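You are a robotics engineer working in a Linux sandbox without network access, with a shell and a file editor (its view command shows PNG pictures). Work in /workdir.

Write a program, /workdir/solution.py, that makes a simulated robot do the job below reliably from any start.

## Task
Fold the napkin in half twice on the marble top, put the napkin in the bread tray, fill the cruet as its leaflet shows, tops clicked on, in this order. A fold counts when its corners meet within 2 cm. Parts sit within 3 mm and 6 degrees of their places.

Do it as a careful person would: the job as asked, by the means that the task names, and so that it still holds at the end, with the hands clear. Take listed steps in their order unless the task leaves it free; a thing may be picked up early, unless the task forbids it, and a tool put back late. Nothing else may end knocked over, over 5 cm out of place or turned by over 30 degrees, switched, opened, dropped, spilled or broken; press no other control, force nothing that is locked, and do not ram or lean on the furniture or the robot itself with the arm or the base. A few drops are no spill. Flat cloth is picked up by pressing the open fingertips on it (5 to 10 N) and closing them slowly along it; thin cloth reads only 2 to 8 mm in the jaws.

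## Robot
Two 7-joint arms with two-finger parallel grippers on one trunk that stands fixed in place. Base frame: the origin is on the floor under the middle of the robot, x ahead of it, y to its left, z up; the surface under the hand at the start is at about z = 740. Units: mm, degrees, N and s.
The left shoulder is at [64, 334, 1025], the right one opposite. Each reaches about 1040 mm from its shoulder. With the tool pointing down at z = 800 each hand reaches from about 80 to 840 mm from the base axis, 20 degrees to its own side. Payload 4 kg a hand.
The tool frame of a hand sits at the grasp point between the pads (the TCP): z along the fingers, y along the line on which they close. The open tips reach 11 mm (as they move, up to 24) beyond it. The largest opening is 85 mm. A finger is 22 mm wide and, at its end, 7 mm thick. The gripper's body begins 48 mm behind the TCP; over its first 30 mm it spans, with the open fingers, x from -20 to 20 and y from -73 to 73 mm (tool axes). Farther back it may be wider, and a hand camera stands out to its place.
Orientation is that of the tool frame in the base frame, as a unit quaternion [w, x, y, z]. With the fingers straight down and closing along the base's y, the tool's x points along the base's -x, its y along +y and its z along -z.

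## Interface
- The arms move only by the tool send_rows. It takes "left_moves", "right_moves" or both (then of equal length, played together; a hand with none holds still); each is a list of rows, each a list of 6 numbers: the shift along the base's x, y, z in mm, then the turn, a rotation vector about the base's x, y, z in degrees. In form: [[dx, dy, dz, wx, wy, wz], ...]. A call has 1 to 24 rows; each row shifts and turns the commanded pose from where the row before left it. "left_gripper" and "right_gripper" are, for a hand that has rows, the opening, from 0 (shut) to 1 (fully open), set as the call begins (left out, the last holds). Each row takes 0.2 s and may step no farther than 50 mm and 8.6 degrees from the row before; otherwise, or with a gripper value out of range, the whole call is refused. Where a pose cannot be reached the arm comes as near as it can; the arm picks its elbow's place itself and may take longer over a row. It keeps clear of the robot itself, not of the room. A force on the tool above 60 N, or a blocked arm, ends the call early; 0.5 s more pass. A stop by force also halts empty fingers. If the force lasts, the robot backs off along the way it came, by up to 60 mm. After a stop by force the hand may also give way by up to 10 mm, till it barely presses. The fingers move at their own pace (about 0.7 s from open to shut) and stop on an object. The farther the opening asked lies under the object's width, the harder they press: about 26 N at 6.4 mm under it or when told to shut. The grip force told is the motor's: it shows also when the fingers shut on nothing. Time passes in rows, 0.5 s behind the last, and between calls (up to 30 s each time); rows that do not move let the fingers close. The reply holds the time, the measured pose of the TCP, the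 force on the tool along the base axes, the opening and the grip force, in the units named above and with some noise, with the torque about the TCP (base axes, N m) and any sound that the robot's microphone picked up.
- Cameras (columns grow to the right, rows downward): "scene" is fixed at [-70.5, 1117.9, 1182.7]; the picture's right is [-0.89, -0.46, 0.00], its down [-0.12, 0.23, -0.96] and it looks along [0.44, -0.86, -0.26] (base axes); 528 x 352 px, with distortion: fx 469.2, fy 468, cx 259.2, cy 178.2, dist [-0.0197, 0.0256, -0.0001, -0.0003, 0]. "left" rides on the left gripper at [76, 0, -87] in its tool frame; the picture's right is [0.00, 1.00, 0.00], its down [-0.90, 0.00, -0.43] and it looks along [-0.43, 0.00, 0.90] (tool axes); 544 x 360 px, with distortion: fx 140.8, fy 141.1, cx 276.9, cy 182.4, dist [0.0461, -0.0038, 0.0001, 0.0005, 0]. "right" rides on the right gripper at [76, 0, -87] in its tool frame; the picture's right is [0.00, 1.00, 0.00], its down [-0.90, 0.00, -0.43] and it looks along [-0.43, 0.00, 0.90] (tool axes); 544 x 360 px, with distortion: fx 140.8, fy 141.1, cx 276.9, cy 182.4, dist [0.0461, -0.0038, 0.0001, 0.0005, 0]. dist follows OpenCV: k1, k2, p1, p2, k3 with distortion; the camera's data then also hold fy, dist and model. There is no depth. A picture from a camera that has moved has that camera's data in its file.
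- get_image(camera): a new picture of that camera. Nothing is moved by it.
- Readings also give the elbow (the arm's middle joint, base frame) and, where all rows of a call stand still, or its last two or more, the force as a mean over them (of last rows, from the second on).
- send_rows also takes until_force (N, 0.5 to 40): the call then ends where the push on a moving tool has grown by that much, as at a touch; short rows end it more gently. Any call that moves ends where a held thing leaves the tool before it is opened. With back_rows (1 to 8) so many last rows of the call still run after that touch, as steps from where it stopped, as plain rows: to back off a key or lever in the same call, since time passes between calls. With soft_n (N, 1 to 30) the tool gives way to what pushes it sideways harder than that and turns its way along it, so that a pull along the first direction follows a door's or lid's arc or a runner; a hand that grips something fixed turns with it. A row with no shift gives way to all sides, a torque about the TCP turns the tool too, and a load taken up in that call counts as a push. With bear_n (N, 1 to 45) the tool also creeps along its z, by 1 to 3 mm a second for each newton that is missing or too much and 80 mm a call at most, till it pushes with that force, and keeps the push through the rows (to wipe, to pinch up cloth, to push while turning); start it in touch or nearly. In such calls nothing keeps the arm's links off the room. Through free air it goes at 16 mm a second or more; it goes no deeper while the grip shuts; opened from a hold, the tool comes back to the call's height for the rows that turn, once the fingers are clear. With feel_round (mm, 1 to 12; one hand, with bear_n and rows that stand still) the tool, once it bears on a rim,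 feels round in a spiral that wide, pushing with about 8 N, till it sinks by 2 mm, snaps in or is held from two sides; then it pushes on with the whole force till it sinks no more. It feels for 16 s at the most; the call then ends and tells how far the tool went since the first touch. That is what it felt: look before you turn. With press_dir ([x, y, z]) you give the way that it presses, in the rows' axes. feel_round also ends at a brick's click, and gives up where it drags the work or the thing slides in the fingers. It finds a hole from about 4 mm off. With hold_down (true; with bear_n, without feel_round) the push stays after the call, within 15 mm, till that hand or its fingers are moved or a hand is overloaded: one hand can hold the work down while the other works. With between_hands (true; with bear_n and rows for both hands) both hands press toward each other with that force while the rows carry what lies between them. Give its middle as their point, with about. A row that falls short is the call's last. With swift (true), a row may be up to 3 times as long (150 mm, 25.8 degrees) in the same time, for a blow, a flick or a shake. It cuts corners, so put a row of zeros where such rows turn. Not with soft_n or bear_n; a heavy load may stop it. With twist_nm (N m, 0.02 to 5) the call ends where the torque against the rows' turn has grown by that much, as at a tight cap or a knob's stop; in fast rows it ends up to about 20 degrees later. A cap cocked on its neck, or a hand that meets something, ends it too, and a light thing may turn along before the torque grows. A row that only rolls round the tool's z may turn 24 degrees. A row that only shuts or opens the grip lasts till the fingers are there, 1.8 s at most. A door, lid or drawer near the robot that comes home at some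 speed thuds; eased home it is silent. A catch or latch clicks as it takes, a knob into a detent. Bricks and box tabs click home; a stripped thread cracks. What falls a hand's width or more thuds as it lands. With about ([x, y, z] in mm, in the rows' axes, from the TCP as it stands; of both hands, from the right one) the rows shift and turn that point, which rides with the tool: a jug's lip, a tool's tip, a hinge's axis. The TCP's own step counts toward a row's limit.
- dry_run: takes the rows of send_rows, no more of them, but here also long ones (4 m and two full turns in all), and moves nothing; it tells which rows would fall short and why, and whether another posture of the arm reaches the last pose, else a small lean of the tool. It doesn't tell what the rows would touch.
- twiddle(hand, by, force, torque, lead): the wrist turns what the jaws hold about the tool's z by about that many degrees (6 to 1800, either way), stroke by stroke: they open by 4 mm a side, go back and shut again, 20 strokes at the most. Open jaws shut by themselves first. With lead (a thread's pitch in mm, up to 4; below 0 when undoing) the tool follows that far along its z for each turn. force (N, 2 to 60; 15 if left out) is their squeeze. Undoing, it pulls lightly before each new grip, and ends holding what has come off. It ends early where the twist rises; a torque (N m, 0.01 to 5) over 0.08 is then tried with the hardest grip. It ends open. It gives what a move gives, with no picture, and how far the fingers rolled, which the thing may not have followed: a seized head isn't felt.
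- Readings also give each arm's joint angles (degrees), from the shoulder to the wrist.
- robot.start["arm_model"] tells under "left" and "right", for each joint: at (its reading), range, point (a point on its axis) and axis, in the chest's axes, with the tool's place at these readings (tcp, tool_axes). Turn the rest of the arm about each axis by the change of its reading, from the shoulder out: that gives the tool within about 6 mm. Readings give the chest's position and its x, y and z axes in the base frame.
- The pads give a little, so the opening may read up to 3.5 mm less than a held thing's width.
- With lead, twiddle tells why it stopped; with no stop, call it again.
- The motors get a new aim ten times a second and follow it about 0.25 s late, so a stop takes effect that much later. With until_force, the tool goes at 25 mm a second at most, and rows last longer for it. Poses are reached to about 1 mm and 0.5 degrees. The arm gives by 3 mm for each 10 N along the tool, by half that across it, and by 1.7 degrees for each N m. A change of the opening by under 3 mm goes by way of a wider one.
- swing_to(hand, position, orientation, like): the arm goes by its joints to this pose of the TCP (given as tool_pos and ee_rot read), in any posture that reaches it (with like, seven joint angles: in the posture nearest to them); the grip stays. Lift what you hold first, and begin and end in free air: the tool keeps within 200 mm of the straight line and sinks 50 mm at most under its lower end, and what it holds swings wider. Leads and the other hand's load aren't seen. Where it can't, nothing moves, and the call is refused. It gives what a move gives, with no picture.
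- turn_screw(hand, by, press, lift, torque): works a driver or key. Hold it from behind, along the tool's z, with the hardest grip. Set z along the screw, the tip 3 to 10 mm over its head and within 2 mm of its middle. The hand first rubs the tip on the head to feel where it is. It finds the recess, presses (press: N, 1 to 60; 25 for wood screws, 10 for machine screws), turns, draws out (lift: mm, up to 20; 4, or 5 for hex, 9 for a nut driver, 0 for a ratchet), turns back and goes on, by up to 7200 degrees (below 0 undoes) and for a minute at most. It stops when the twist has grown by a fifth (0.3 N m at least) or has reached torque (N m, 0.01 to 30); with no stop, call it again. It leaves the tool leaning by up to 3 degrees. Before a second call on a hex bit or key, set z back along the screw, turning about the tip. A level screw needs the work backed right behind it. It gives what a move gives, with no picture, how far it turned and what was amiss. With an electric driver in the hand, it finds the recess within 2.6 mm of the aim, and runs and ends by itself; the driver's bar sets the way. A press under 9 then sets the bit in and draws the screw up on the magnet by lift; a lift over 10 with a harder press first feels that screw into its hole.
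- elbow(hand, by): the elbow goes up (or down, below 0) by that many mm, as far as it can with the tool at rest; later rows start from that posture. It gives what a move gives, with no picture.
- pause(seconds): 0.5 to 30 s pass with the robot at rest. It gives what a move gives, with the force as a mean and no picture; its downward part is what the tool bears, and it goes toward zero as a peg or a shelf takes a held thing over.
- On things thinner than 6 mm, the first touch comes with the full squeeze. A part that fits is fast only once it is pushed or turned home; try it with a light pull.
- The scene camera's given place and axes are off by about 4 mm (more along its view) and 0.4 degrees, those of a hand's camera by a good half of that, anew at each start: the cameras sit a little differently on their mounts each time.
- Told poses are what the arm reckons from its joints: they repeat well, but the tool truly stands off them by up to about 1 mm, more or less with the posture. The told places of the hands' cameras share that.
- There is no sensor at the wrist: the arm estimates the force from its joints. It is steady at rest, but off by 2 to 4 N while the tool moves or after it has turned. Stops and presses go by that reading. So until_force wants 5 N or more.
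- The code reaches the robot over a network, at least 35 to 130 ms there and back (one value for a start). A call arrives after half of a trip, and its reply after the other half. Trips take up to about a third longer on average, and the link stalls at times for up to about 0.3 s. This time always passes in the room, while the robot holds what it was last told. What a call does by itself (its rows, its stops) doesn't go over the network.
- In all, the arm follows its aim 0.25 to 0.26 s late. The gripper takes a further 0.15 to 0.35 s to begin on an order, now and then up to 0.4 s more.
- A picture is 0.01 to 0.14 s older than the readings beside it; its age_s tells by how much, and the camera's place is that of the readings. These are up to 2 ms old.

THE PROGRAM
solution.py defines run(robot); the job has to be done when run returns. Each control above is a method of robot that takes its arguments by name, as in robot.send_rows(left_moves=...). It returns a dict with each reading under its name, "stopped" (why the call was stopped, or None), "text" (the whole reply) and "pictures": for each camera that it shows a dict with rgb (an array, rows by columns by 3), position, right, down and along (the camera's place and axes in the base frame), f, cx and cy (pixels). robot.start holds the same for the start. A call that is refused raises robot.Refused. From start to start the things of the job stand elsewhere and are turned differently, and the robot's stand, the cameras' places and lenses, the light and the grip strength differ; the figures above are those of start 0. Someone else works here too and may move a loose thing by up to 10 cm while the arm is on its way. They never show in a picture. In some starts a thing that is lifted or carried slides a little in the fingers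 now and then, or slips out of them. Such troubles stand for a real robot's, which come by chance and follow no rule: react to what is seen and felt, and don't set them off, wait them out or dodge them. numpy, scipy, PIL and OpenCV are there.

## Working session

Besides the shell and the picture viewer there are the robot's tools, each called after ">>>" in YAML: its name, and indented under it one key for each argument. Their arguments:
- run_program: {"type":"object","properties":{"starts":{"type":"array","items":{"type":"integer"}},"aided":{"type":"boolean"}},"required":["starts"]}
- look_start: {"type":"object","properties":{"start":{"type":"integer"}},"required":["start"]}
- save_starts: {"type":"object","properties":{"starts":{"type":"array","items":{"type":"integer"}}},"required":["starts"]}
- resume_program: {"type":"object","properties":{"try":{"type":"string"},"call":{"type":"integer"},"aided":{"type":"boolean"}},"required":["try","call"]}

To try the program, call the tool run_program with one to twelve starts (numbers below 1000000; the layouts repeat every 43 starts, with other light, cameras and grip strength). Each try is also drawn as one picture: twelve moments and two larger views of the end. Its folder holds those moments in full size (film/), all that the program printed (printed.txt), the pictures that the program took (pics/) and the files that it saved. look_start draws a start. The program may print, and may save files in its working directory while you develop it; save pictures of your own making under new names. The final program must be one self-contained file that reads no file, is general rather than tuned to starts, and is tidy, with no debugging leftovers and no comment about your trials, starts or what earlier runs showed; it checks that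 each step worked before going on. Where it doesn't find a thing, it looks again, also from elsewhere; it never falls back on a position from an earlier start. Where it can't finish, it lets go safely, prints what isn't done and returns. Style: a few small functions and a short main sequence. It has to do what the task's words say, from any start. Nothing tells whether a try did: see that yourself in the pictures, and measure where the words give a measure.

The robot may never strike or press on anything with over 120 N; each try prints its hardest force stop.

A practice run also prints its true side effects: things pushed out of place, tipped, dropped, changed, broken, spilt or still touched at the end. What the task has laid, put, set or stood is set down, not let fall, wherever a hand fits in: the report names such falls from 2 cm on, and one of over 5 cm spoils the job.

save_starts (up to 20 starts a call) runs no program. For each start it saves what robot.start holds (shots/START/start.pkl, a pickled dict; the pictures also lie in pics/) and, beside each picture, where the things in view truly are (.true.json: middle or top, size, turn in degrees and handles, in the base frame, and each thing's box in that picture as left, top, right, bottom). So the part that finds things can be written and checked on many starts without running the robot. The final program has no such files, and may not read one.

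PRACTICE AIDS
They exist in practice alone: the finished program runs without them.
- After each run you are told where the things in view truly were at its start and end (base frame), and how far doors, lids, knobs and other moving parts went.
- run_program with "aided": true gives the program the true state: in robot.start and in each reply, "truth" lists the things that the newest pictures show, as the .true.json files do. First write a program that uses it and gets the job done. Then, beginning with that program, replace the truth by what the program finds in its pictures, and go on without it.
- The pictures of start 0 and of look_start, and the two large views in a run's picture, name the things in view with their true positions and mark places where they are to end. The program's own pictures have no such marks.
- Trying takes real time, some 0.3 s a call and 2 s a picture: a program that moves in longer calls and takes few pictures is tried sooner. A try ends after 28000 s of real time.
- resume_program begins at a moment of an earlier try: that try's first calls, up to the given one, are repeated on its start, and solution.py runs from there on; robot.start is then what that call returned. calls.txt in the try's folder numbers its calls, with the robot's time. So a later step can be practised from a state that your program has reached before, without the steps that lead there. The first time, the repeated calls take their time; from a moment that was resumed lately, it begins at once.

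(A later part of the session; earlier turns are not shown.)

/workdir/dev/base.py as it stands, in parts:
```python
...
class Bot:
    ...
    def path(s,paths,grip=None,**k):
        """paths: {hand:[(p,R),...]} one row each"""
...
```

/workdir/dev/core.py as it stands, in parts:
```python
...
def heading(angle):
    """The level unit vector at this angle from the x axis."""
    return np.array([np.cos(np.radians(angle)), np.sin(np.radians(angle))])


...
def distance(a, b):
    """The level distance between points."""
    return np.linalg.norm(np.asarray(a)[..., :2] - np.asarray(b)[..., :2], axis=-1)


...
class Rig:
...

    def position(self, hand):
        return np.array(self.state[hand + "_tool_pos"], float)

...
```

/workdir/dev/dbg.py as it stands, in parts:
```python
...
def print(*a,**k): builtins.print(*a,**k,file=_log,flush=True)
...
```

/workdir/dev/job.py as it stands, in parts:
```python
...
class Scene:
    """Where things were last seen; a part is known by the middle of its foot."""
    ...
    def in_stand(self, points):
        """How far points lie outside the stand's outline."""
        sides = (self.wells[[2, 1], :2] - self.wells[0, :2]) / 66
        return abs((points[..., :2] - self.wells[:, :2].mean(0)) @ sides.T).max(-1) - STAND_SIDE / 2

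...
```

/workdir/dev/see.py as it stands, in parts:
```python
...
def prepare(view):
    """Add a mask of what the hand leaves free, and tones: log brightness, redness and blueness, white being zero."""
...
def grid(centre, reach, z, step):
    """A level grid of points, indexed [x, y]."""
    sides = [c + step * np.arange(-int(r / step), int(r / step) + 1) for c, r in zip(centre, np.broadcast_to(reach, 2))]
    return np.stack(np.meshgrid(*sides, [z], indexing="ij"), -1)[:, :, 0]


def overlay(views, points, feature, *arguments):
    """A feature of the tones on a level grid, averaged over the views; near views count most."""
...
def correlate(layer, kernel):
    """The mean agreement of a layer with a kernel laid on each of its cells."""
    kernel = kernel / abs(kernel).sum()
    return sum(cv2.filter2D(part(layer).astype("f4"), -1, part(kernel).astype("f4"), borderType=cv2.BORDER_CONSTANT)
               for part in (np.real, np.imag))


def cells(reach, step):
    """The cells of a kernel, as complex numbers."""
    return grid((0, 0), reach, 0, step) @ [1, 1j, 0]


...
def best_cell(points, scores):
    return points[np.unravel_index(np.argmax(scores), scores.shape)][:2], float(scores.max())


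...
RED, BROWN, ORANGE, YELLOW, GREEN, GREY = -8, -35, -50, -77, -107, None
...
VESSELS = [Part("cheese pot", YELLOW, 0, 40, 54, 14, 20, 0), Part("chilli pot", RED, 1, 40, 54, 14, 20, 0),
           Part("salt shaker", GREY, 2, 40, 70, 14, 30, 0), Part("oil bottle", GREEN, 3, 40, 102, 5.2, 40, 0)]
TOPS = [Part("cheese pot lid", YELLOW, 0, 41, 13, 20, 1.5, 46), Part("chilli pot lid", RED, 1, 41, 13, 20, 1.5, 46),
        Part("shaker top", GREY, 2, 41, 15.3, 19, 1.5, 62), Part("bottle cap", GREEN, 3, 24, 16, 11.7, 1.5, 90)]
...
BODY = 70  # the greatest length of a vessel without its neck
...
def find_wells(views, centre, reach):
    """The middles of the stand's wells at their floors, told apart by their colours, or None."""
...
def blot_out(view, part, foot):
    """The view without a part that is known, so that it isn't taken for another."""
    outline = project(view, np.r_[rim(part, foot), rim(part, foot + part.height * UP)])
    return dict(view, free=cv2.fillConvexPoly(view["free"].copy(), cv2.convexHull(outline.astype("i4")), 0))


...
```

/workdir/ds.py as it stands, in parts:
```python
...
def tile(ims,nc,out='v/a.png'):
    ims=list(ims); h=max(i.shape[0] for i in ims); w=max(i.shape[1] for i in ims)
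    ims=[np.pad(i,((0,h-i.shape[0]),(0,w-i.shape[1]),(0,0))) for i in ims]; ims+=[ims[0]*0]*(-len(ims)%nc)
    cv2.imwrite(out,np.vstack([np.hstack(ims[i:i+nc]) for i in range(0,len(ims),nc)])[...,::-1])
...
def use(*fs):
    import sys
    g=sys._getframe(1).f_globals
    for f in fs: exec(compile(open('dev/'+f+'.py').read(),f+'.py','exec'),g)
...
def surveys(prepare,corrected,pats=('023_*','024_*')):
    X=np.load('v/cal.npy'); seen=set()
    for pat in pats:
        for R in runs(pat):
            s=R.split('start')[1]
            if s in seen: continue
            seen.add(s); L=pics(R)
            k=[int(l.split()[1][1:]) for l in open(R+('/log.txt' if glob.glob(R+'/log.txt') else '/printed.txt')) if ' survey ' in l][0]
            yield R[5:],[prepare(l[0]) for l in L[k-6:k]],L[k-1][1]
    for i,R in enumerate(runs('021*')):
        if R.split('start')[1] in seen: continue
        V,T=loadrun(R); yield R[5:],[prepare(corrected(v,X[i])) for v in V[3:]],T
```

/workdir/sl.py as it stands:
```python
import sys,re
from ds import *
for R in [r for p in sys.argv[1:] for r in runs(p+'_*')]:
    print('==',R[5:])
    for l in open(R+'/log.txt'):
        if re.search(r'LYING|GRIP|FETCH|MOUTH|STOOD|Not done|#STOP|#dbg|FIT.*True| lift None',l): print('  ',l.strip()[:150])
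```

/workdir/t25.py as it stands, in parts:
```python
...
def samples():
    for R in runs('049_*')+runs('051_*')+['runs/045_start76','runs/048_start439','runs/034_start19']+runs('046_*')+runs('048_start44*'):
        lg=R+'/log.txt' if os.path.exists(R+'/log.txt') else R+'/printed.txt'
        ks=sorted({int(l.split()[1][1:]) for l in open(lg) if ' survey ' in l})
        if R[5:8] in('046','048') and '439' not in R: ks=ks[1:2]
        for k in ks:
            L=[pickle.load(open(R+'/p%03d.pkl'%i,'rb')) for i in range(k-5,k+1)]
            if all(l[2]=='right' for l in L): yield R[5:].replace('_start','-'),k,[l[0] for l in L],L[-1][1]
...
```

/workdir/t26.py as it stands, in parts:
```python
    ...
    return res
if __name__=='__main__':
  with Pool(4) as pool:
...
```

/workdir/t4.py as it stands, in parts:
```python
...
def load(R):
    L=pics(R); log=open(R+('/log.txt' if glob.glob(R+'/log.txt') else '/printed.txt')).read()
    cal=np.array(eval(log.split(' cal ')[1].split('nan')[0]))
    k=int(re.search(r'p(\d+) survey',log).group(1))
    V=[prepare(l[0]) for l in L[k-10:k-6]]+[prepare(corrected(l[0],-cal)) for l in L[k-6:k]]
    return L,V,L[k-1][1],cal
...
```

```bash
cd /workdir && cat > t28.py <<'EOF'
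from ds import *
import time,sys
from multiprocessing import Pool
use('core','see','job')
cv2.setNumThreads(1)
D=[d for d in pickle.load(open('v/lying.pkl','rb')) if 'salt shaker' in d[4]]
def work(i):
    n,k,V,T,lying=D[i]
    V=[prepare(v) for v in V]; front=T['marble top']['top'][0]-350; wall=T['marble top']['top'][1]-485
    for p in VESSELS+TOPS:
        t=T[p.name]
        if t['tilt']<8: V=[blot_out(v,p,np.r_[t['centre'][:2],t['foot_top_z'][0]]) for v in V]
    p=VESSELS[2]; t=T[p.name]
    P=grid((front+230,wall+330),(250,350),760,2)
    b=overlay(V,P,lambda tone:tone[...,0]); e=abs(overlay(V,P,edges,2))
    im=np.hstack([np.clip(200+200*b,0,255),np.clip(e*400,0,255)]).astype('u1')
    im=np.dstack([im]*3).copy()
    c=(np.array(t['centre'][:2])-P[0,0,:2])/2
    cv2.circle(im,(int(c[1]),int(c[0])),28,(255,0,0),1)
    return im[::-1,::-1]
with Pool(2) as pool: ims=pool.map(work,range(len(D)))
print([(d[0],d[1]) for d in D])
tile(ims[:8],2)
EOF
python3 t28.py
```

```text
[('051-450', 50), ('051-450', 62), ('051-450', 70), ('051-450', 79), ('051-450', 91), ('051-452', 49), ('051-453', 49), ('051-454', 49), ('045-76', 50), ('045-76', 56)]
```

View /workdir/v/a.png

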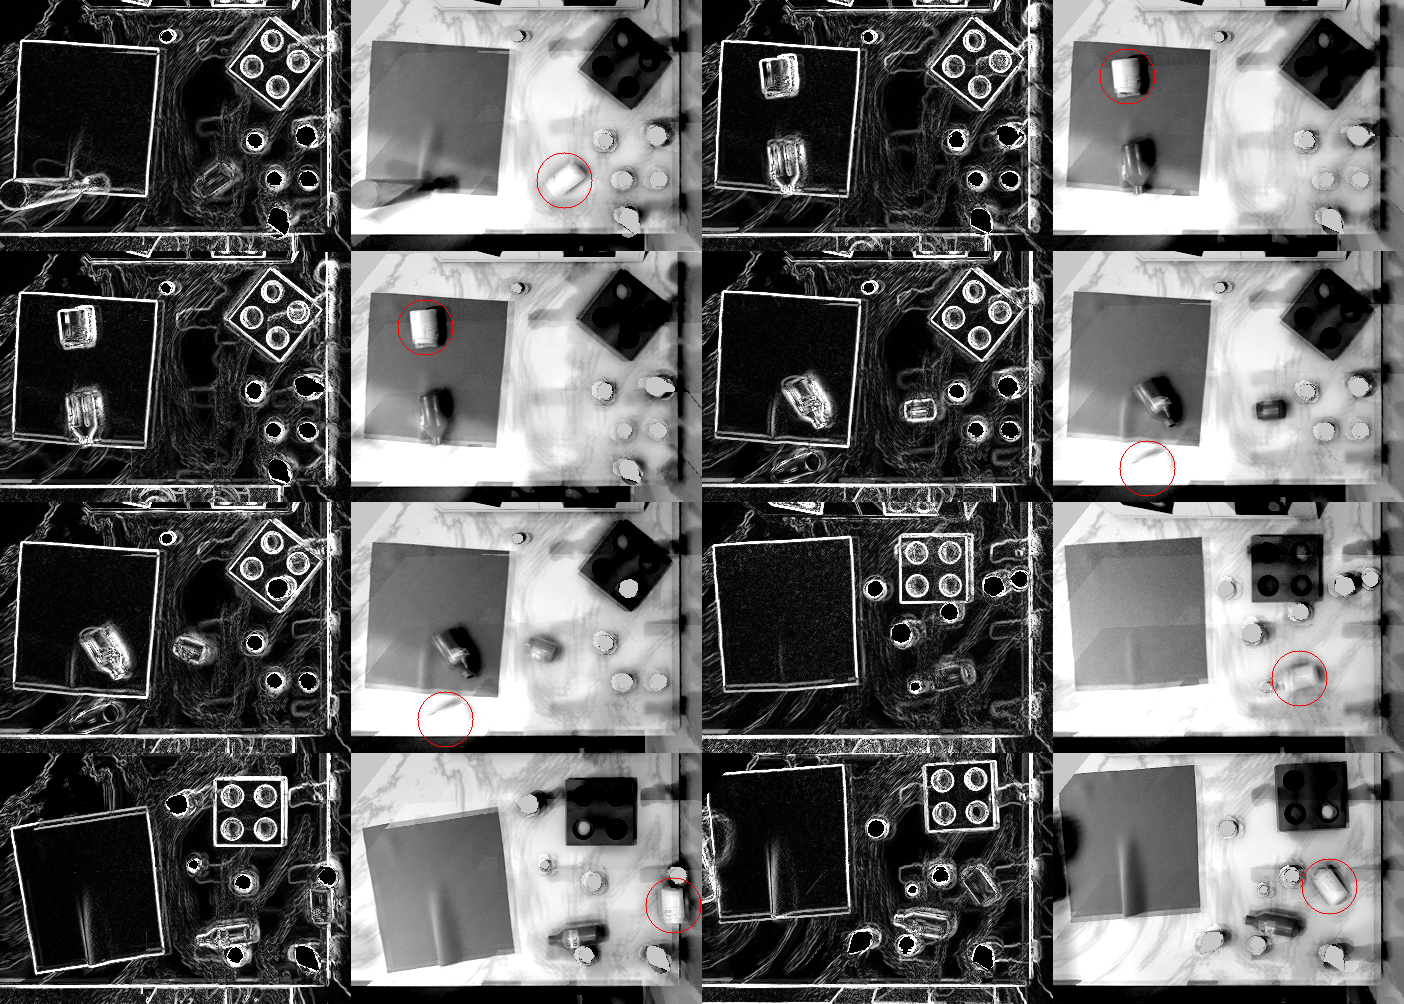

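```bash
cd /workdir && cat > t29.py <<'EOF'
from ds import *
import time,sys
from multiprocessing import Pool
use('core','see','job')
cv2.setNumThreads(1)
def first(n):
    R='runs/'+n.replace('-','_start'); import os
    lg=R+'/log.txt' if os.path.exists(R+'/log.txt') else R+'/printed.txt'
    k=[int(l.split()[1][1:]) for l in open(lg) if ' survey ' in l][0]
    return [pickle.load(open(R+'/p%03d.pkl'%i,'rb'))[0] for i in range(k-5,k+1)]
def fb(views,earlier,centre,reach,z,sides,hue):
    length,width=sides
    points=grid(centre,np.add(reach,length*0.7),z,2)
    lines,colour,found=overlay(views,points,edges,2),overlay(views,points,likeness,hue),[]
    old=overlay(earlier,points,edges,2)
    if MODE==1: lines=lines*(cv2.dilate(abs(old).astype('f4'),np.ones((K,K)))<TH)
    if MODE==2: lines=lines*np.clip(1-cv2.dilate(abs(old).astype('f4'),np.ones((K,K)))/(abs(lines)+1e-3),0,1)
    if MODE==3: lines=lines*(cv2.dilate(abs(old).astype('f4'),np.ones((K,K)))<TH); lines=lines/(abs(lines)+0.15)*0.6
    for turn in range(0,180,4):
        spin=complex(*heading(turn)); at=cells(length*0.75,2)/spin
        beyond,beside=abs(at.real)-length/2,abs(at.imag)-width/2
        out=np.maximum(beyond,beside)
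        outline,face=np.exp(-(out/2.5)**2)*np.sign(beyond-beside)+0j,out<0
        s=np.maximum(correlate(lines,outline*spin**2),0)*correlate(colour,1.0*face)
        found.append((*best_cell(points,s),turn,s))
    return max(found,key=lambda b:b[1])[:3],points,np.max([f[3] for f in found],axis=0)
D=[d for d in pickle.load(open('v/lying.pkl','rb')) if 'salt shaker' in d[4] or (len(sys.argv)>2 and d[4])]
def work(a):
    global MODE,K,TH
    (MODE,K,TH),i=a; n,k,V,T,lying=D[i]; res=[]
    V=[prepare(v) for v in V]; front=T['marble top']['top'][0]-350; wall=T['marble top']['top'][1]-485
    E=[prepare(dict(v,position=v['position'])) for v in first(n)]
    for p in VESSELS+TOPS:
        t=T[p.name]
        if t['tilt']<8: V=[blot_out(v,p._replace(width=p.width+12),np.r_[t['centre'][:2],t['foot_top_z'][0]]) for v in V]
    for p in VESSELS:
        if p.name in lying and (p.hue is GREY or len(sys.argv)>2):
            (spot,score,axis),P,S=fb(V,E,(front+230,wall+350),(190,320),760,(min(p.height,BODY),40),p.hue); t=T[p.name]
            far=distance(P,t['centre'])>50
            e=(spot-t['centre'][:2])@np.array([heading(t['yaw']+90),heading(t['yaw'])]).T
            f=best_cell(P,S*far)[0]-[front,wall]
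            res.append('%s %s e%s t%d %.2f/%.2f@%s'%(n,p.name[:4],e.round(),abs((axis-t['yaw'])%180-90),S[~far].max(),S[far].max(),f.round()))
    return res
if __name__=='__main__':
  with Pool(2) as pool:
    for cfg in eval(sys.argv[1]):
        print(cfg); print(*sum(pool.map(work,[(cfg,i) for i in range(len(D))]),[]),sep='\n')
EOF
time python3 t29.py "[(0,3,.3),(1,5,.3),(2,5,0),(3,5,.3)]"
```

```text
(0, 3, 0.3)
051-450 salt e[290. 306.] t53 0.18/0.23@[190. 670.]
051-450 salt e[-1. -8.] t1 0.37/0.24@[176. 672.]
051-450 salt e[ 1. -8.] t1 0.38/0.26@[416.  66.]
051-450 salt e[121. 194.] t70 0.23/0.24@[188. 672.]
051-450 salt e[114. 207.] t66 0.23/0.26@[202. 670.]
051-452 salt e[-22. 312.] t13 0.17/0.36@[436. 248.]
051-453 salt e[109. 476.] t88 0.25/0.33@[ 34. 504.]
051-454 salt e[ 8. -2.] t0 0.24/0.24@[ 36. 570.]
045-76 salt e[-2.  1.] t0 0.24/0.24@[ 34. 182.]
045-76 salt e[490. 193.] t44 0.23/0.23@[ 32. 568.]
(1, 5, 0.3)
051-450 salt e[270. 329.] t49 0.10/0.16@[220. 668.]
051-450 salt e[-1. -8.] t1 0.37/0.18@[220. 670.]
051-450 salt e[ 1. -8.] t1 0.38/0.18@[228. 670.]
051-450 salt e[103. 230.] t66 0.16/0.16@[228. 668.]
051-450 salt e[103. 230.] t66 0.16/0.17@[228. 668.]
051-452 salt e[-2.  0.] t1 0.13/0.09@[208. 666.]
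051-453 salt e[  9. 184.] t88 0.10/0.13@[154. 220.]
051-454 salt e[-20.  97.] t44 0.10/0.12@[174. 218.]
045-76 salt e[ 2. -1.] t0 0.11/0.08@[286. 124.]
045-76 salt e[1. 1.] t0 0.12/0.11@[380.  76.]
(2, 5, 0)
051-450 salt e[203. 411.] t49 0.03/0.13@[326. 664.]
051-450 salt e[-1. -8.] t1 0.34/0.14@[300. 666.]
051-450 salt e[ 1. -8.] t1 0.35/0.15@[322. 666.]
051-450 salt e[ 66. 321.] t66 0.11/0.13@[326. 664.]
051-450 salt e[ 67. 319.] t66 0.11/0.13@[324. 664.]
051-452 salt e[422. 304.] t79 0.06/0.08@[314. 674.]
051-453 salt e[  9. 184.] t88 0.08/0.08@[154. 220.]
051-454 salt e[-20.  97.] t44 0.09/0.09@[174. 218.]
045-76 salt e[-2.  1.] t0 0.07/0.04@[312. 428.]
045-76 salt e[-104.   80.] t44 0.07/0.07@[380.  74.]
(3, 5, 0.3)
051-450 salt e[2. 1.] t3 0.13/0.12@[216. 668.]
051-450 salt e[-1. -8.] t3 0.30/0.16@[ 44. 278.]
051-450 salt e[-1. -6.] t3 0.31/0.14@[136. 674.]
051-450 salt e[-11.   1.] t2 0.18/0.13@[218. 670.]
051-450 salt e[-13.   1.] t2 0.18/0.13@[218. 668.]
051-452 salt e[-2.  0.] t1 0.17/0.11@[154.  60.]
051-453 salt e[ 13. 216.] t76 0.11/0.11@[148. 252.]
051-454 salt e[ 9. -1.] t0 0.12/0.11@[174. 208.]
045-76 salt e[ 2. -1.] t0 0.14/0.12@[48. 84.]
045-76 salt e[-103.   81.] t40 0.14/0.15@[380.  76.]
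real	0m25.643s
user	0m41.997s
sys	0m0.718s
```

```bash
cd /workdir && python3 - <<'EOF'
s=open('t29.py').read()
s=s.replace("def fb(views,earlier,centre,reach,z,sides,hue):","def fb(views,earlier,centre,reach,z,sides,hue,ok):")
i=s.index("    old=overlay"); j=s.index("    for turn")
s=s[:i]+"    ok=ok(points)\n    if K&1: lines=lines*ok\n    if K&2: lines=lines/(abs(lines)+TH)*.6\n"+s[j:]
s=s.replace("        found.append((*best_cell(points,s),turn,s))","""        if MODE==1: s=np.maximum(np.minimum(*[correlate(lines,outline*spin**2*(at.imag*d>0)) for d in (1,-1)]),0)*correlate(colour,1.0*face)
        if MODE==2: s=np.maximum(np.min([correlate(lines,outline*spin**2*((at*d).imag>0)) for d in (1,-1,1j,-1j)],0),0)*correlate(colour,1.0*face)
        s=s*ok
        found.append((*best_cell(points,s),turn,s))""")
s=s.replace("    E=[prepare(dict(v,position=v['position'])) for v in first(n)]","""    E=None; sc=Scene.__new__(Scene); sc.wells=find_wells(V,(front+280,wall+230),(170,200))
    def ok(P):
        m=(sc.in_stand(P)>8)&(P[...,0]>front+20)&(P[...,0]<front+440)&(P[...,1]>wall)
        if n[:3]!='045':
            c=np.array(T['napkin']['own_corners'])[:,:2]; h=cv2.convexHull(((c-P[0,0,:2])/2)[:,::-1].astype('i4'))
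            M=np.zeros(P.shape[:2],'u1'); cv2.polylines(M,[h],True,1,16); m&=M==0
        return m""")
s=s.replace(",p.hue); t=T",",p.hue,ok); t=T")
open('t30.py','w').write(s)
EOF
time python3 t30.py "[(0,1,0),(1,0,0),(1,1,0),(2,1,0),(2,3,.15)]"
```

```text
(0, 1, 0)
051-450 salt e[-264.    4.] t53 0.18/0.20@[282.  46.]
051-450 salt e[-1. -8.] t1 0.37/0.18@[376.   6.]
051-450 salt e[ 1. -8.] t1 0.38/0.16@[408.  48.]
051-450 salt e[-499.   66.] t70 0.14/0.21@[280.  46.]
051-450 salt e[-499.   68.] t70 0.14/0.18@[282.  46.]
051-452 salt e[-148.    5.] t75 0.17/0.18@[172.  46.]
051-453 salt e[2. 1.] t4 0.25/0.19@[294.  46.]
051-454 salt e[ 8. -2.] t0 0.24/0.20@[346.  44.]
045-76 salt e[-2.  1.] t0 0.24/0.20@[130.  44.]
045-76 salt e[-2.  1.] t0 0.23/0.20@[200. 682.]
(1, 0, 0)
051-450 salt e[0. 0.] t1 0.18/0.16@[424. 432.]
051-450 salt e[ 1. -6.] t1 0.29/0.16@[420. 408.]
051-450 salt e[-1. -6.] t3 0.30/0.19@[424. 482.]
051-450 salt e[-133.  355.] t66 0.16/0.17@[426. 488.]
051-450 salt e[11. -1.] t6 0.16/0.15@[424. 432.]
051-452 salt e[-22. 312.] t13 0.17/0.36@[436. 248.]
051-453 salt e[109. 474.] t88 0.23/0.29@[ 34. 502.]
051-454 salt e[-1. -1.] t0 0.21/0.17@[398.  62.]
045-76 salt e[-4. -1.] t0 0.23/0.17@[394.  60.]
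045-76 salt e[-2.  1.] t4 0.21/0.14@[382.  62.]
(1, 1, 0)
051-450 salt e[0. 0.] t1 0.18/0.10@[256.  60.]
051-450 salt e[ 1. -6.] t1 0.29/0.11@[42. 62.]
051-450 salt e[-1. -6.] t3 0.30/0.11@[428.  42.]
051-450 salt e[13. -1.] t6 0.14/0.11@[256.  60.]
051-450 salt e[13. -1.] t6 0.14/0.13@[228.  60.]
051-452 salt e[-2.  0.] t1 0.17/0.16@[386.  62.]
051-453 salt e[2. 1.] t0 0.23/0.18@[398.  72.]
051-454 salt e[-1. -1.] t0 0.21/0.12@[48. 60.]
045-76 salt e[-4. -1.] t0 0.23/0.17@[394.  60.]
045-76 salt e[-2.  1.] t4 0.21/0.14@[382.  62.]
(2, 1, 0)
051-450 salt e[-17.  -0.] t3 0.14/0.10@[386. 250.]
051-450 salt e[ 1. -8.] t5 0.26/0.09@[358. 276.]
051-450 salt e[-1. -6.] t3 0.28/0.09@[44. 54.]
051-450 salt e[13. -1.] t10 0.11/0.10@[264.  58.]
051-450 salt e[-13.   1.] t2 0.12/0.10@[76. 58.]
051-452 salt e[-2.  0.] t1 0.16/0.13@[386.  66.]
051-453 salt e[-0.  1.] t0 0.22/0.17@[398.  72.]
051-454 salt e[ 6. -0.] t0 0.21/0.12@[48. 60.]
045-76 salt e[-1. -1.] t0 0.20/0.14@[392.  62.]
045-76 salt e[-2.  1.] t4 0.20/0.13@[382.  74.]
(2, 3, 0.15)
051-450 salt e[2. 1.] t3 0.18/0.14@[384. 250.]
051-450 salt e[-3. -6.] t3 0.27/0.13@[388. 232.]
051-450 salt e[-1. -6.] t3 0.28/0.13@[76. 78.]
051-450 salt e[-340.  233.] t14 0.12/0.13@[382. 252.]
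051-450 salt e[-345.  235.] t18 0.14/0.14@[386. 248.]
051-452 salt e[-2.  0.] t1 0.20/0.16@[384.  64.]
051-453 salt e[-0.  3.] t0 0.23/0.19@[398.  72.]
051-454 salt e[ 6. -0.] t0 0.24/0.15@[ 46. 240.]
045-76 salt e[ 2. -1.] t0 0.25/0.17@[394.  60.]
045-76 salt e[ 2. -1.] t0 0.24/0.19@[380.  74.]
real	1m22.513s
user	2m16.720s
sys	0m0.624s
```

```bash
cd /workdir && grep -E "pin oil bottle 0\.[2-6]" runs/0[345]*/log.txt | cut -c1-150 | tail -30; grep -E "pin (cheese pot|salt shaker) 0\.2" runs/0[345]*/log.txt | cut -c1-150 | tail -24; python3 sl.py 051 | grep -E "==|MOUTH|STOOD" | head -40; grep -h -B1 MOUTH runs/051*/log.txt runs/049*/log.txt | grep pin | cut -c1-40 | sort
```

```text
runs/035_start26/log.txt:     pin oil bottle 0.69 (array([0.2, 0.3]), array([0.8, 1. ]))
runs/035_start26/log.txt:     pin oil bottle 0.67 (array([0.4, 0.1]), array([1.2, 1.3]))
runs/035_start38/log.txt:     pin oil bottle 0.33 (array([ 0.4, -0.2]), array([ 1.7, -0.6]))
runs/041_start22/log.txt:     pin oil bottle 0.51 (array([0.7, 0.8]), array([-0.3,  0.8]))
runs/041_start22/log.txt:     pin oil bottle 0.69 (array([-0. , -0.9]), array([-0.4, -0.1]))
runs/041_start30/log.txt:     pin oil bottle 0.34 (array([ 0.5, -0.1]), array([ 1.4, -0.1]))
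runs/045_start78/log.txt:     pin oil bottle 0.69 (array([-0.1,  1.2]), array([0.4, 0.2]))
runs/045_start78/log.txt:     pin oil bottle 0.34 (array([0.8, 0. ]), array([1.3, 0.2]))
runs/045_start79/log.txt:     pin oil bottle 0.34 (array([0.5, 0.2]), array([1. , 0.9]))
runs/045_start85/log.txt:     pin oil bottle 0.68 (array([0., 1.]), array([1. , 0.5]))
runs/045_start85/log.txt:     pin oil bottle 0.22 None
runs/045_start85/log.txt:     pin oil bottle 0.27 (array([ 0.8, -0.5]), array([1.6, 0.1]))
runs/048_start438/log.txt:     pin oil bottle 0.64 (array([0.1, 1.1]), array([0.6, 0.6]))
runs/048_start438/log.txt:     pin oil bottle 0.43 (array([ 0.9, -0.2]), array([1.5, 0.4]))
runs/048_start441/log.txt:     pin oil bottle 0.28 (array([1.2, 0.3]), array([ 2. , -1.2]))
runs/048_start442/log.txt:     pin oil bottle 0.62 (array([1.1, 1.1]), array([1.6, 0.1]))
runs/048_start442/log.txt:     pin oil bottle 0.30 (array([0.1, 0. ]), array([1.7, 0.1]))
runs/048_start446/log.txt:     pin oil bottle 0.63 (array([0.6, 0.3]), array([ 0.7, -0.7]))
runs/051_start450/log.txt:     pin oil bottle 0.38 (array([ 1.1, -2.8]), array([-509.9,   -3.8]))
runs/051_start450/log.txt:     pin oil bottle 0.29 (array([1.6, 7.8]), array([-10.4, -10.7]))
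runs/051_start450/log.txt:     pin oil bottle 0.37 (array([-2.8,  7.8]), array([-13.2,  -2.8]))
runs/051_start452/log.txt:     pin oil bottle 0.34 (array([1.8, 0.3]), array([-506.2,  -11.7]))
runs/051_start452/log.txt:     pin oil bottle 0.42 (array([ 7.6, -3.5]), array([14.6, -2.5]))
runs/051_start452/log.txt:     pin oil bottle 0.45 (array([2. , 2.3]), array([16.6, -0.2]))
runs/035_start41/log.txt:     pin cheese pot 0.28 (array([-0.4, -0.3]), array([-1.4,  0.2]))
runs/041_start20/log.txt:     pin cheese pot 0.29 (array([-2.2,  0.5]), array([-2.2,  1.5]))
runs/041_start24/log.txt:     pin cheese pot 0.28 (array([-2., -1.]), array([-1. , -0.5]))
runs/041_start28/log.txt:     pin cheese pot 0.28 (array([-1.1, -0.1]), array([-1.1,  1.4]))
runs/045_start20/log.txt:     pin cheese pot 0.25 (array([-2. ,  0.4]), array([-2. ,  1.4]))
runs/046_start434/log.txt:     pin cheese pot 0.25 (array([-1.3, -2.4]), array([-1.8, -1.9]))
runs/046_start434/log.txt:     pin salt shaker 0.25 (array([-1.2, -0.9]), array([-1.7, -0.9]))
runs/046_start436/log.txt:     pin cheese pot 0.24 (array([-2.2, -1.5]), array([-1.2,  0.5]))
runs/046_start436/log.txt:     pin salt shaker 0.24 (array([-0.5, -0.8]), array([-0. , -0.8]))
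runs/048_start445/log.txt:     pin cheese pot 0.29 (array([-1.6, -0.6]), array([-1.1, -1.1]))
runs/049_start452/log.txt:     pin cheese pot 0.28 (array([-0.7, -0.8]), array([-2.2, -1.3]))
runs/049_start452/log.txt:     pin cheese pot 0.21 None
runs/051_start450/log.txt:     pin salt shaker 0.24 (array([7.4, 5.6]), array([ 114.9, -477.9]))
runs/051_start450/log.txt:     pin cheese pot 0.21 None
runs/051_start452/log.txt:     pin cheese pot 0.23 (array([-4.9, -5.2]), array([-502.9,  -30.2]))
runs/051_start452/log.txt:     pin cheese pot 0.21 None
== 051_start450
   188 p28 MOUTH True
   213 p28 STOOD False [500.0, 20.0, 792.0] 180 None
   350 p50 STOOD False [510.0, 21.0, 862.0] 91 None
   381 p56 STOOD False [721.0, 31.0, 760.0] 90 None
   476 p71 MOUTH False
   502 p71 STOOD False [440.0, -8.0, 760.0] 90 None
   602 p80 MOUTH False
   641 p80 STOOD True [501.0, 18.0, 768.0] 1 [500.  18. 740.]
   777 p92 MOUTH False
   817 p92 STOOD True [500.0, 18.0, 768.0] 1 [500.  18. 740.]
== 051_start452
   152 p21 MOUTH True
   182 p21 STOOD True [493.0, 22.0, 792.0] 172 [500.  23. 740.]
   232 p29 STOOD False [157.0, -139.0, 66.0] 90 None
   268 p35 STOOD False [157.0, -139.0, 66.0] 90 None
   305 p41 STOOD False [157.0, -139.0, 66.0] 90 None
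   403 p50 MOUTH False
   443 p50 STOOD True [500.0, 23.0, 776.0] 1 [500.  23. 740.]
   585 p62 MOUTH True
   618 p62 STOOD True [498.0, 24.0, 768.0] 178 [500.  23. 740.]
   750 p74 MOUTH True
   783 p74 STOOD True [500.0, 23.0, 768.0] 178 [500.  23. 740.]
   841 p82 MOUTH False
== 051_start453
   260 p50 MOUTH True
== 051_start454
   279 p50 MOUTH True
   313 p50 STOOD True [420.0, 18.0, 776.0] 1 [420.  18. 740.]
   447 p62 MOUTH False
   488 p62 STOOD True [420.0, 17.0, 768.0] 0 [420.  18. 740.]
   626 p74 MOUTH False
   665 p74 STOOD True [421.0, 15.0, 768.0] 0 [420.  18. 740.]
     pin cheese pot 0.15 None
     pin cheese pot 0.18 None
     pin cheese pot 0.21 None
     pin cheese pot 0.21 None
     pin cheese pot 0.23 (array([-4.9, -
     pin cheese pot 0.38 (array([-0.6, -
     pin cheese pot 0.44 (array([-1.2, -
     pin chilli pot 0.17 None
     pin chilli pot 0.19 None
     pin chilli pot 0.23 (array([ 6.5, -
     pin chilli pot 0.60 (array([-0.8,  
     pin oil bottle 0.34 (array([1.8, 0.
     pin oil bottle 0.38 (array([ 1.1, -
     pin salt shaker 0.02 None
     pin salt shaker 0.17 None
     pin salt shaker 0.50 (array([6.7, 3
     pin salt shaker 0.62 (array([1.8, 0
```

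```bash
cd /workdir && awk '$1>240 && $1<345' runs/051_start454/trace.txt | sed -e 's/ F \[[^]]*\]//' -e "s/'right_gripper'/g/" | cut -c1-190; tail -3 runs/051_start453/trace.txt | cut -c1-220; tail -5 runs/051_start453/printed.txt | cut -c1-250; cat t23.py
```

```text
241.9 send_ r 6 {g: 0.6588235294117647} [ 460.3 -372.2  936.4] [-145.    0.] E [ 200 -364 1420] J [-11  20  -7 103   3  56  38] g 56.4 
243.4 send_ r 4 {} [ 460.6 -372.3  860.8] [-145.    0.] E [ 247 -371 1399] J [-11  27  -6 109   4  43  36] g 56.4 
247.5 send_ r 17 {'until_force': 12} [ 460.4 -372.1  777.7] [-145.    0.] E [ 308 -378 1360] J [ -9  37  -5 114   6  29  35] g 56.4 
249.5 send_ r 4 {g: 0.0} [ 460.4 -372.2  777.8] [-145.    0.] E [ 307 -379 1361] J [ -9  37  -5 114   6  29  35] g 39.3 
251.1 send_ r 5 {} [ 460.3 -372.6  862.3] [-145.    0.] E [ 246 -372 1400] J [-11  27  -7 109   4  43  36] g 39.3 
252.5 send_ r 4 {} [ 460.3 -372.2  937.6] [-145.    0.] E [ 199 -366 1420] J [-12  20  -7 103   3  56  38] g 39.3 
255.9 send_ r 13 {} [420.1  17.8 936.8] [-60.   0.] E [ 279 -234 1371] J [ 25  35 -31  84  19  66  60] g 39.3 
258.0 swing r 0 {} [420.6  17.8 934.8] [-60.   0.] E [ 226 -184 1382] J [42 31 -2 84  1 63 75] g 39.3 
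259.3 send_ r 3 {} [420.4  18.2 860.3] [-59.9  -0.2] E [ 250 -165 1361] J [42 36 -2 90  2 52 74] g 39.3 
262.1 send_ r 11 {'until_force': 12} [420.2  18.1 805.8] [-59.9  -0.2] E [ 267 -143 1339] J [42 41 -1 93  2 44 74] g 39.3 
263.1 send_ r 2 {} [420.2  18.1 805.8] [-59.9  -0.2] E [ 268 -143 1339] J [42 41 -1 93  2 44 74] g 39.3 
266.7 send_ r 17 {'until_force': 9} [420.1  18.6 781.3] [-59.9  -0.2] E [ 277 -134 1327] J [42 44 -1 94  2 41 74] g 39.3 stopped in row 15 (right hand): the force on the tool changed by as m
267.9 send_ r 3 {g: 0.6588235294117647} [419.6  17.9 781. ] [-59.9  -0.3] E [ 279 -136 1327] J [42 44 -2 94  2 41 74] g 56.4 
269.4 send_ r 4 {} [419.5  18.2 859.7] [-59.9  -0.3] E [ 250 -166 1361] J [41 36 -3 91  2 51 74] g 56.4 
270.8 send_ r 4 {} [419.5  17.9 935.3] [-59.9  -0.3] E [ 228 -190 1383] J [41 31 -4 85  2 63 74] g 56.4 
273.0 swing r 0 {} [416.5  25.6 900. ] [-59.9  -0.3] E [ 179  -32 1297] J [69 49 10 72 25 82 50] g 56.4 
274.7 send_ r 2 {g: 0.6588235294117647} [416.1  25.4 859.7] [-60.1 -39.8] E [ 184  -20 1282] J [69 52 10 74 25 77 47] g 56.4 
275.5 send_ r 1 {} [414.6  26.1 860.3] [-60. -40.] E [ 182  -18 1281] J [69 52 10 74 25 78 47] g 56.4 
279.7 send_ r 18 {'until_force': 12} [414.5  25.9 770.4] [-60. -40.] E [ 195   11 1229] J [69 60  9 75 26 70 42] g 56.4 
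281.9 send_ r 4 {g: 0.0} [414.8  26.1 770.5] [-60. -40.] E [ 194   12 1230] J [69 60  9 75 26 70 42] g 39.3 
283.6 send_ r 5 {} [414.9  25.9 859.3] [-60. -40.] E [ 182  -19 1280] J [69 52 10 74 25 78 47] g 39.3 
285.0 send_ r 4 {} [414.3  25.9 933.8] [-60. -40.] E [ 174  -44 1312] J [69 46 10 70 26 86 51] g 39.3 
292.6 swing r 0 {} [425.5   9.2 899.9] [-60. -40.] E [ 373 -360 1305] J [ -4  48 -33  93 -30  56 118] g 39.3 
293.6 send_ r 2 {} [425.2   8.8 860.5] [-60.1  50. ] E [ 391 -359 1282] J [ -3  52 -31  94 -31  52 123] g 39.3 
296.2 send_ r 10 {'until_force': 12} [425.1   9.  813.5] [-60.1  50. ] E [ 414 -359 1249] J [ -3  58 -31  94 -30  48 126] g 39.3 
297.2 send_ r 2 {} [425.6   8.1 813.4] [-60.1  50. ] E [ 415 -360 1249] J [ -3  58 -31  94 -30  48 126] g 39.3 
301.1 send_ r 17 {'until_force': 9} [425.8   8.9 785.7] [-60.1  50. ] E [ 428 -360 1226] J [ -3  61 -31  94 -29  46 128] g 39.3 stopped in row 16 (right hand): the force on the tool changed 
302.4 send_ r 3 {g: 0.6588235294117647} [424.9   8.1 784.6] [-60.   50.1] E [ 427 -361 1227] J [ -3  61 -31  94 -29  45 128] g 56.4 
303.9 send_ r 4 {} [425.5   8.1 859.9] [-60.   50.1] E [ 392 -364 1279] J [ -4  53 -33  94 -29  52 122] g 56.4 
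305.9 send_ r 6 {} [480.2 -88.2 935. ] [-60.   50.1] E [ 361 -407 1308] J [-13  48 -30  83 -26  72 120] g 56.4 
313.7 swing r 0 {} [420.   18.  900.3] [-60.   50.1] E [ 249 -191 1373] J [ 37  34 -10  87   6  58 -19] g 56.4 
315.8 send_ r 1 {g: 0.6588235294117647} [420.   18.3 934.2] [-149.9    0. ] E [ 240 -199 1382] J [ 37  32 -10  84   6  63 -18] g 56.4 
317.4 send_ r 4 {} [420.6  18.6 858.6] [-151.    0.] E [ 265 -176 1358] J [ 38  37  -9  90   7  52 -20] g 56.4 
319.5 send_ r 4 {'until_force': 12} [420.6  19.2 843.1] [-151.    0.] E [ 270 -171 1353] J [ 38  38  -9  91   7  50 -20] g 56.4 
320.5 send_ r 1 {} [421.7  18.1 843.2] [-151.    0.] E [ 271 -172 1352] J [ 38  39  -9  91   7  50 -20] g 56.4 
323.3 send_ r 11 {'until_force': 12} [421.9  18.4 791.8] [-151.    0.] E [ 290 -153 1329] J [ 38  43  -8  93   8  43 -21] g 56.4 
325.3 send_ r 4 {g: 0.0} [421.9  18.5 792.1] [-151.    0.] E [ 290 -153 1329] J [ 38  43  -8  93   8  43 -21] g 39.3 
326.7 send_ r 4 {} [421.4  18.2 860. ] [-151.    0.] E [ 267 -178 1358] J [ 37  37 -10  90   7  52 -21] g 39.3 
328.2 send_ r 4 {} [421.8  17.8 934.8] [-151.    0.] E [ 243 -201 1381] J [ 36  32 -11  84   6  64 -20] g 39.3 
331.0 send_ r 11 {} [ 607.3 -367.9  934.7] [-148.    0.] E [ 313 -373 1357] J [-8 37 -8 73  5 68 32] g 39.3 
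332.6 send_ r 4 {} [ 606.2 -368.8  860.1] [-148.    0.] E [ 338 -376 1336] J [-8 42 -7 80  6 57 31] g 39.3 
334.6 send_ r 7 {'until_force': 12} [ 606.8 -368.9  825.6] [-148.    0.] E [ 354 -378 1321] J [-8 45 -7 81  6 53 31] g 39.3 
335.6 send_ r 2 {} [ 605.3 -369.3  826. ] [-148.    0.] E [ 352 -378 1322] J [-8 44 -7 82  6 53 31] g 39.3 
339.1 send_ r 16 {'until_force': 6} [ 605.3 -369.8  799.4] [-148.    0.] E [ 364 -379 1310] J [-8 47 -7 83  6 49 31] g 39.3 stopped in row 14 (right hand): the force on the tool changed by a
340.3 send_ r 3 {g: 0.6588235294117647} [ 605.4 -369.8  799.4] [-148.2    0.1] E [ 364 -379 1310] J [-8 47 -7 83  6 49 31] g 56.4 
341.7 send_ r 4 {} [ 604.9 -369.6  860. ] [-148.2    0.1] E [ 338 -377 1337] J [-8 42 -7 80  6 57 31] g 56.4 
343.1 send_ r 4 {} [ 604.9 -369.3  935.5] [-148.2    0.1] E [ 310 -374 1359] J [-8 37 -8 74  5 68 32] g 56.4 
262.2 send_ r 4 {'right_gripper': 0.0} [505.4  30.  770.5] [-60. -40.] F [-0.6 -0.9  0.3] E [ 234   15 1190] J [64 66 16 61 22 72 54] g 39.2 
263.4 send_ r 3 {} [504.9  30.2 829.7] [-60. -40.] F [-1.1 -0.4 -0.4] E [ 228   -1 1225] J [63 61 16 61 22 77 57] g 39.2 
265.6 send_ r 7 {} [482.6  68.9 869.4] [-60. -40.] F [-0.5  0.  -2. ] E [ 158   42 1195] J [76 65 44 53 -1 84 71] g 39.2 
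           ~~~~~~~~~~~~^^
Refused: it found no way there; nothing moved
import re,sys
from ds import *
for R in [r for p in sys.argv[1:] for r in runs(p+'_*')]:
    T=pickle.load(open(sorted(glob.glob(R+'/p*.pkl'))[-1],'rb'))[1]; wall=T['marble top']['top'][1]-485
    rows=[q for q in open(R+'/trace.txt') if q.split()[2]=='r']
    J=np.array([[int(x) for x in re.search(r' J \[(.*?)\]',q).group(1).split()] for q in rows]); E=np.array([[int(x) for x in re.search(r' E \[(.*?)\]',q).group(1).split()] for q in rows])
    print(R[5:],'j0',J[:,0].min(),J[:,0].max(),'j2',J[:,2].min(),J[:,2].max(),'j5',J[2:,5].min(),J[:,5].max(),'j6',J[:,6].min(),J[:,6].max(),'elbow-wall',int((E[:,1]-wall).min()),'z',E[:,2].min(),'swings',sum(' swing ' in q for q in rows)-1)
```

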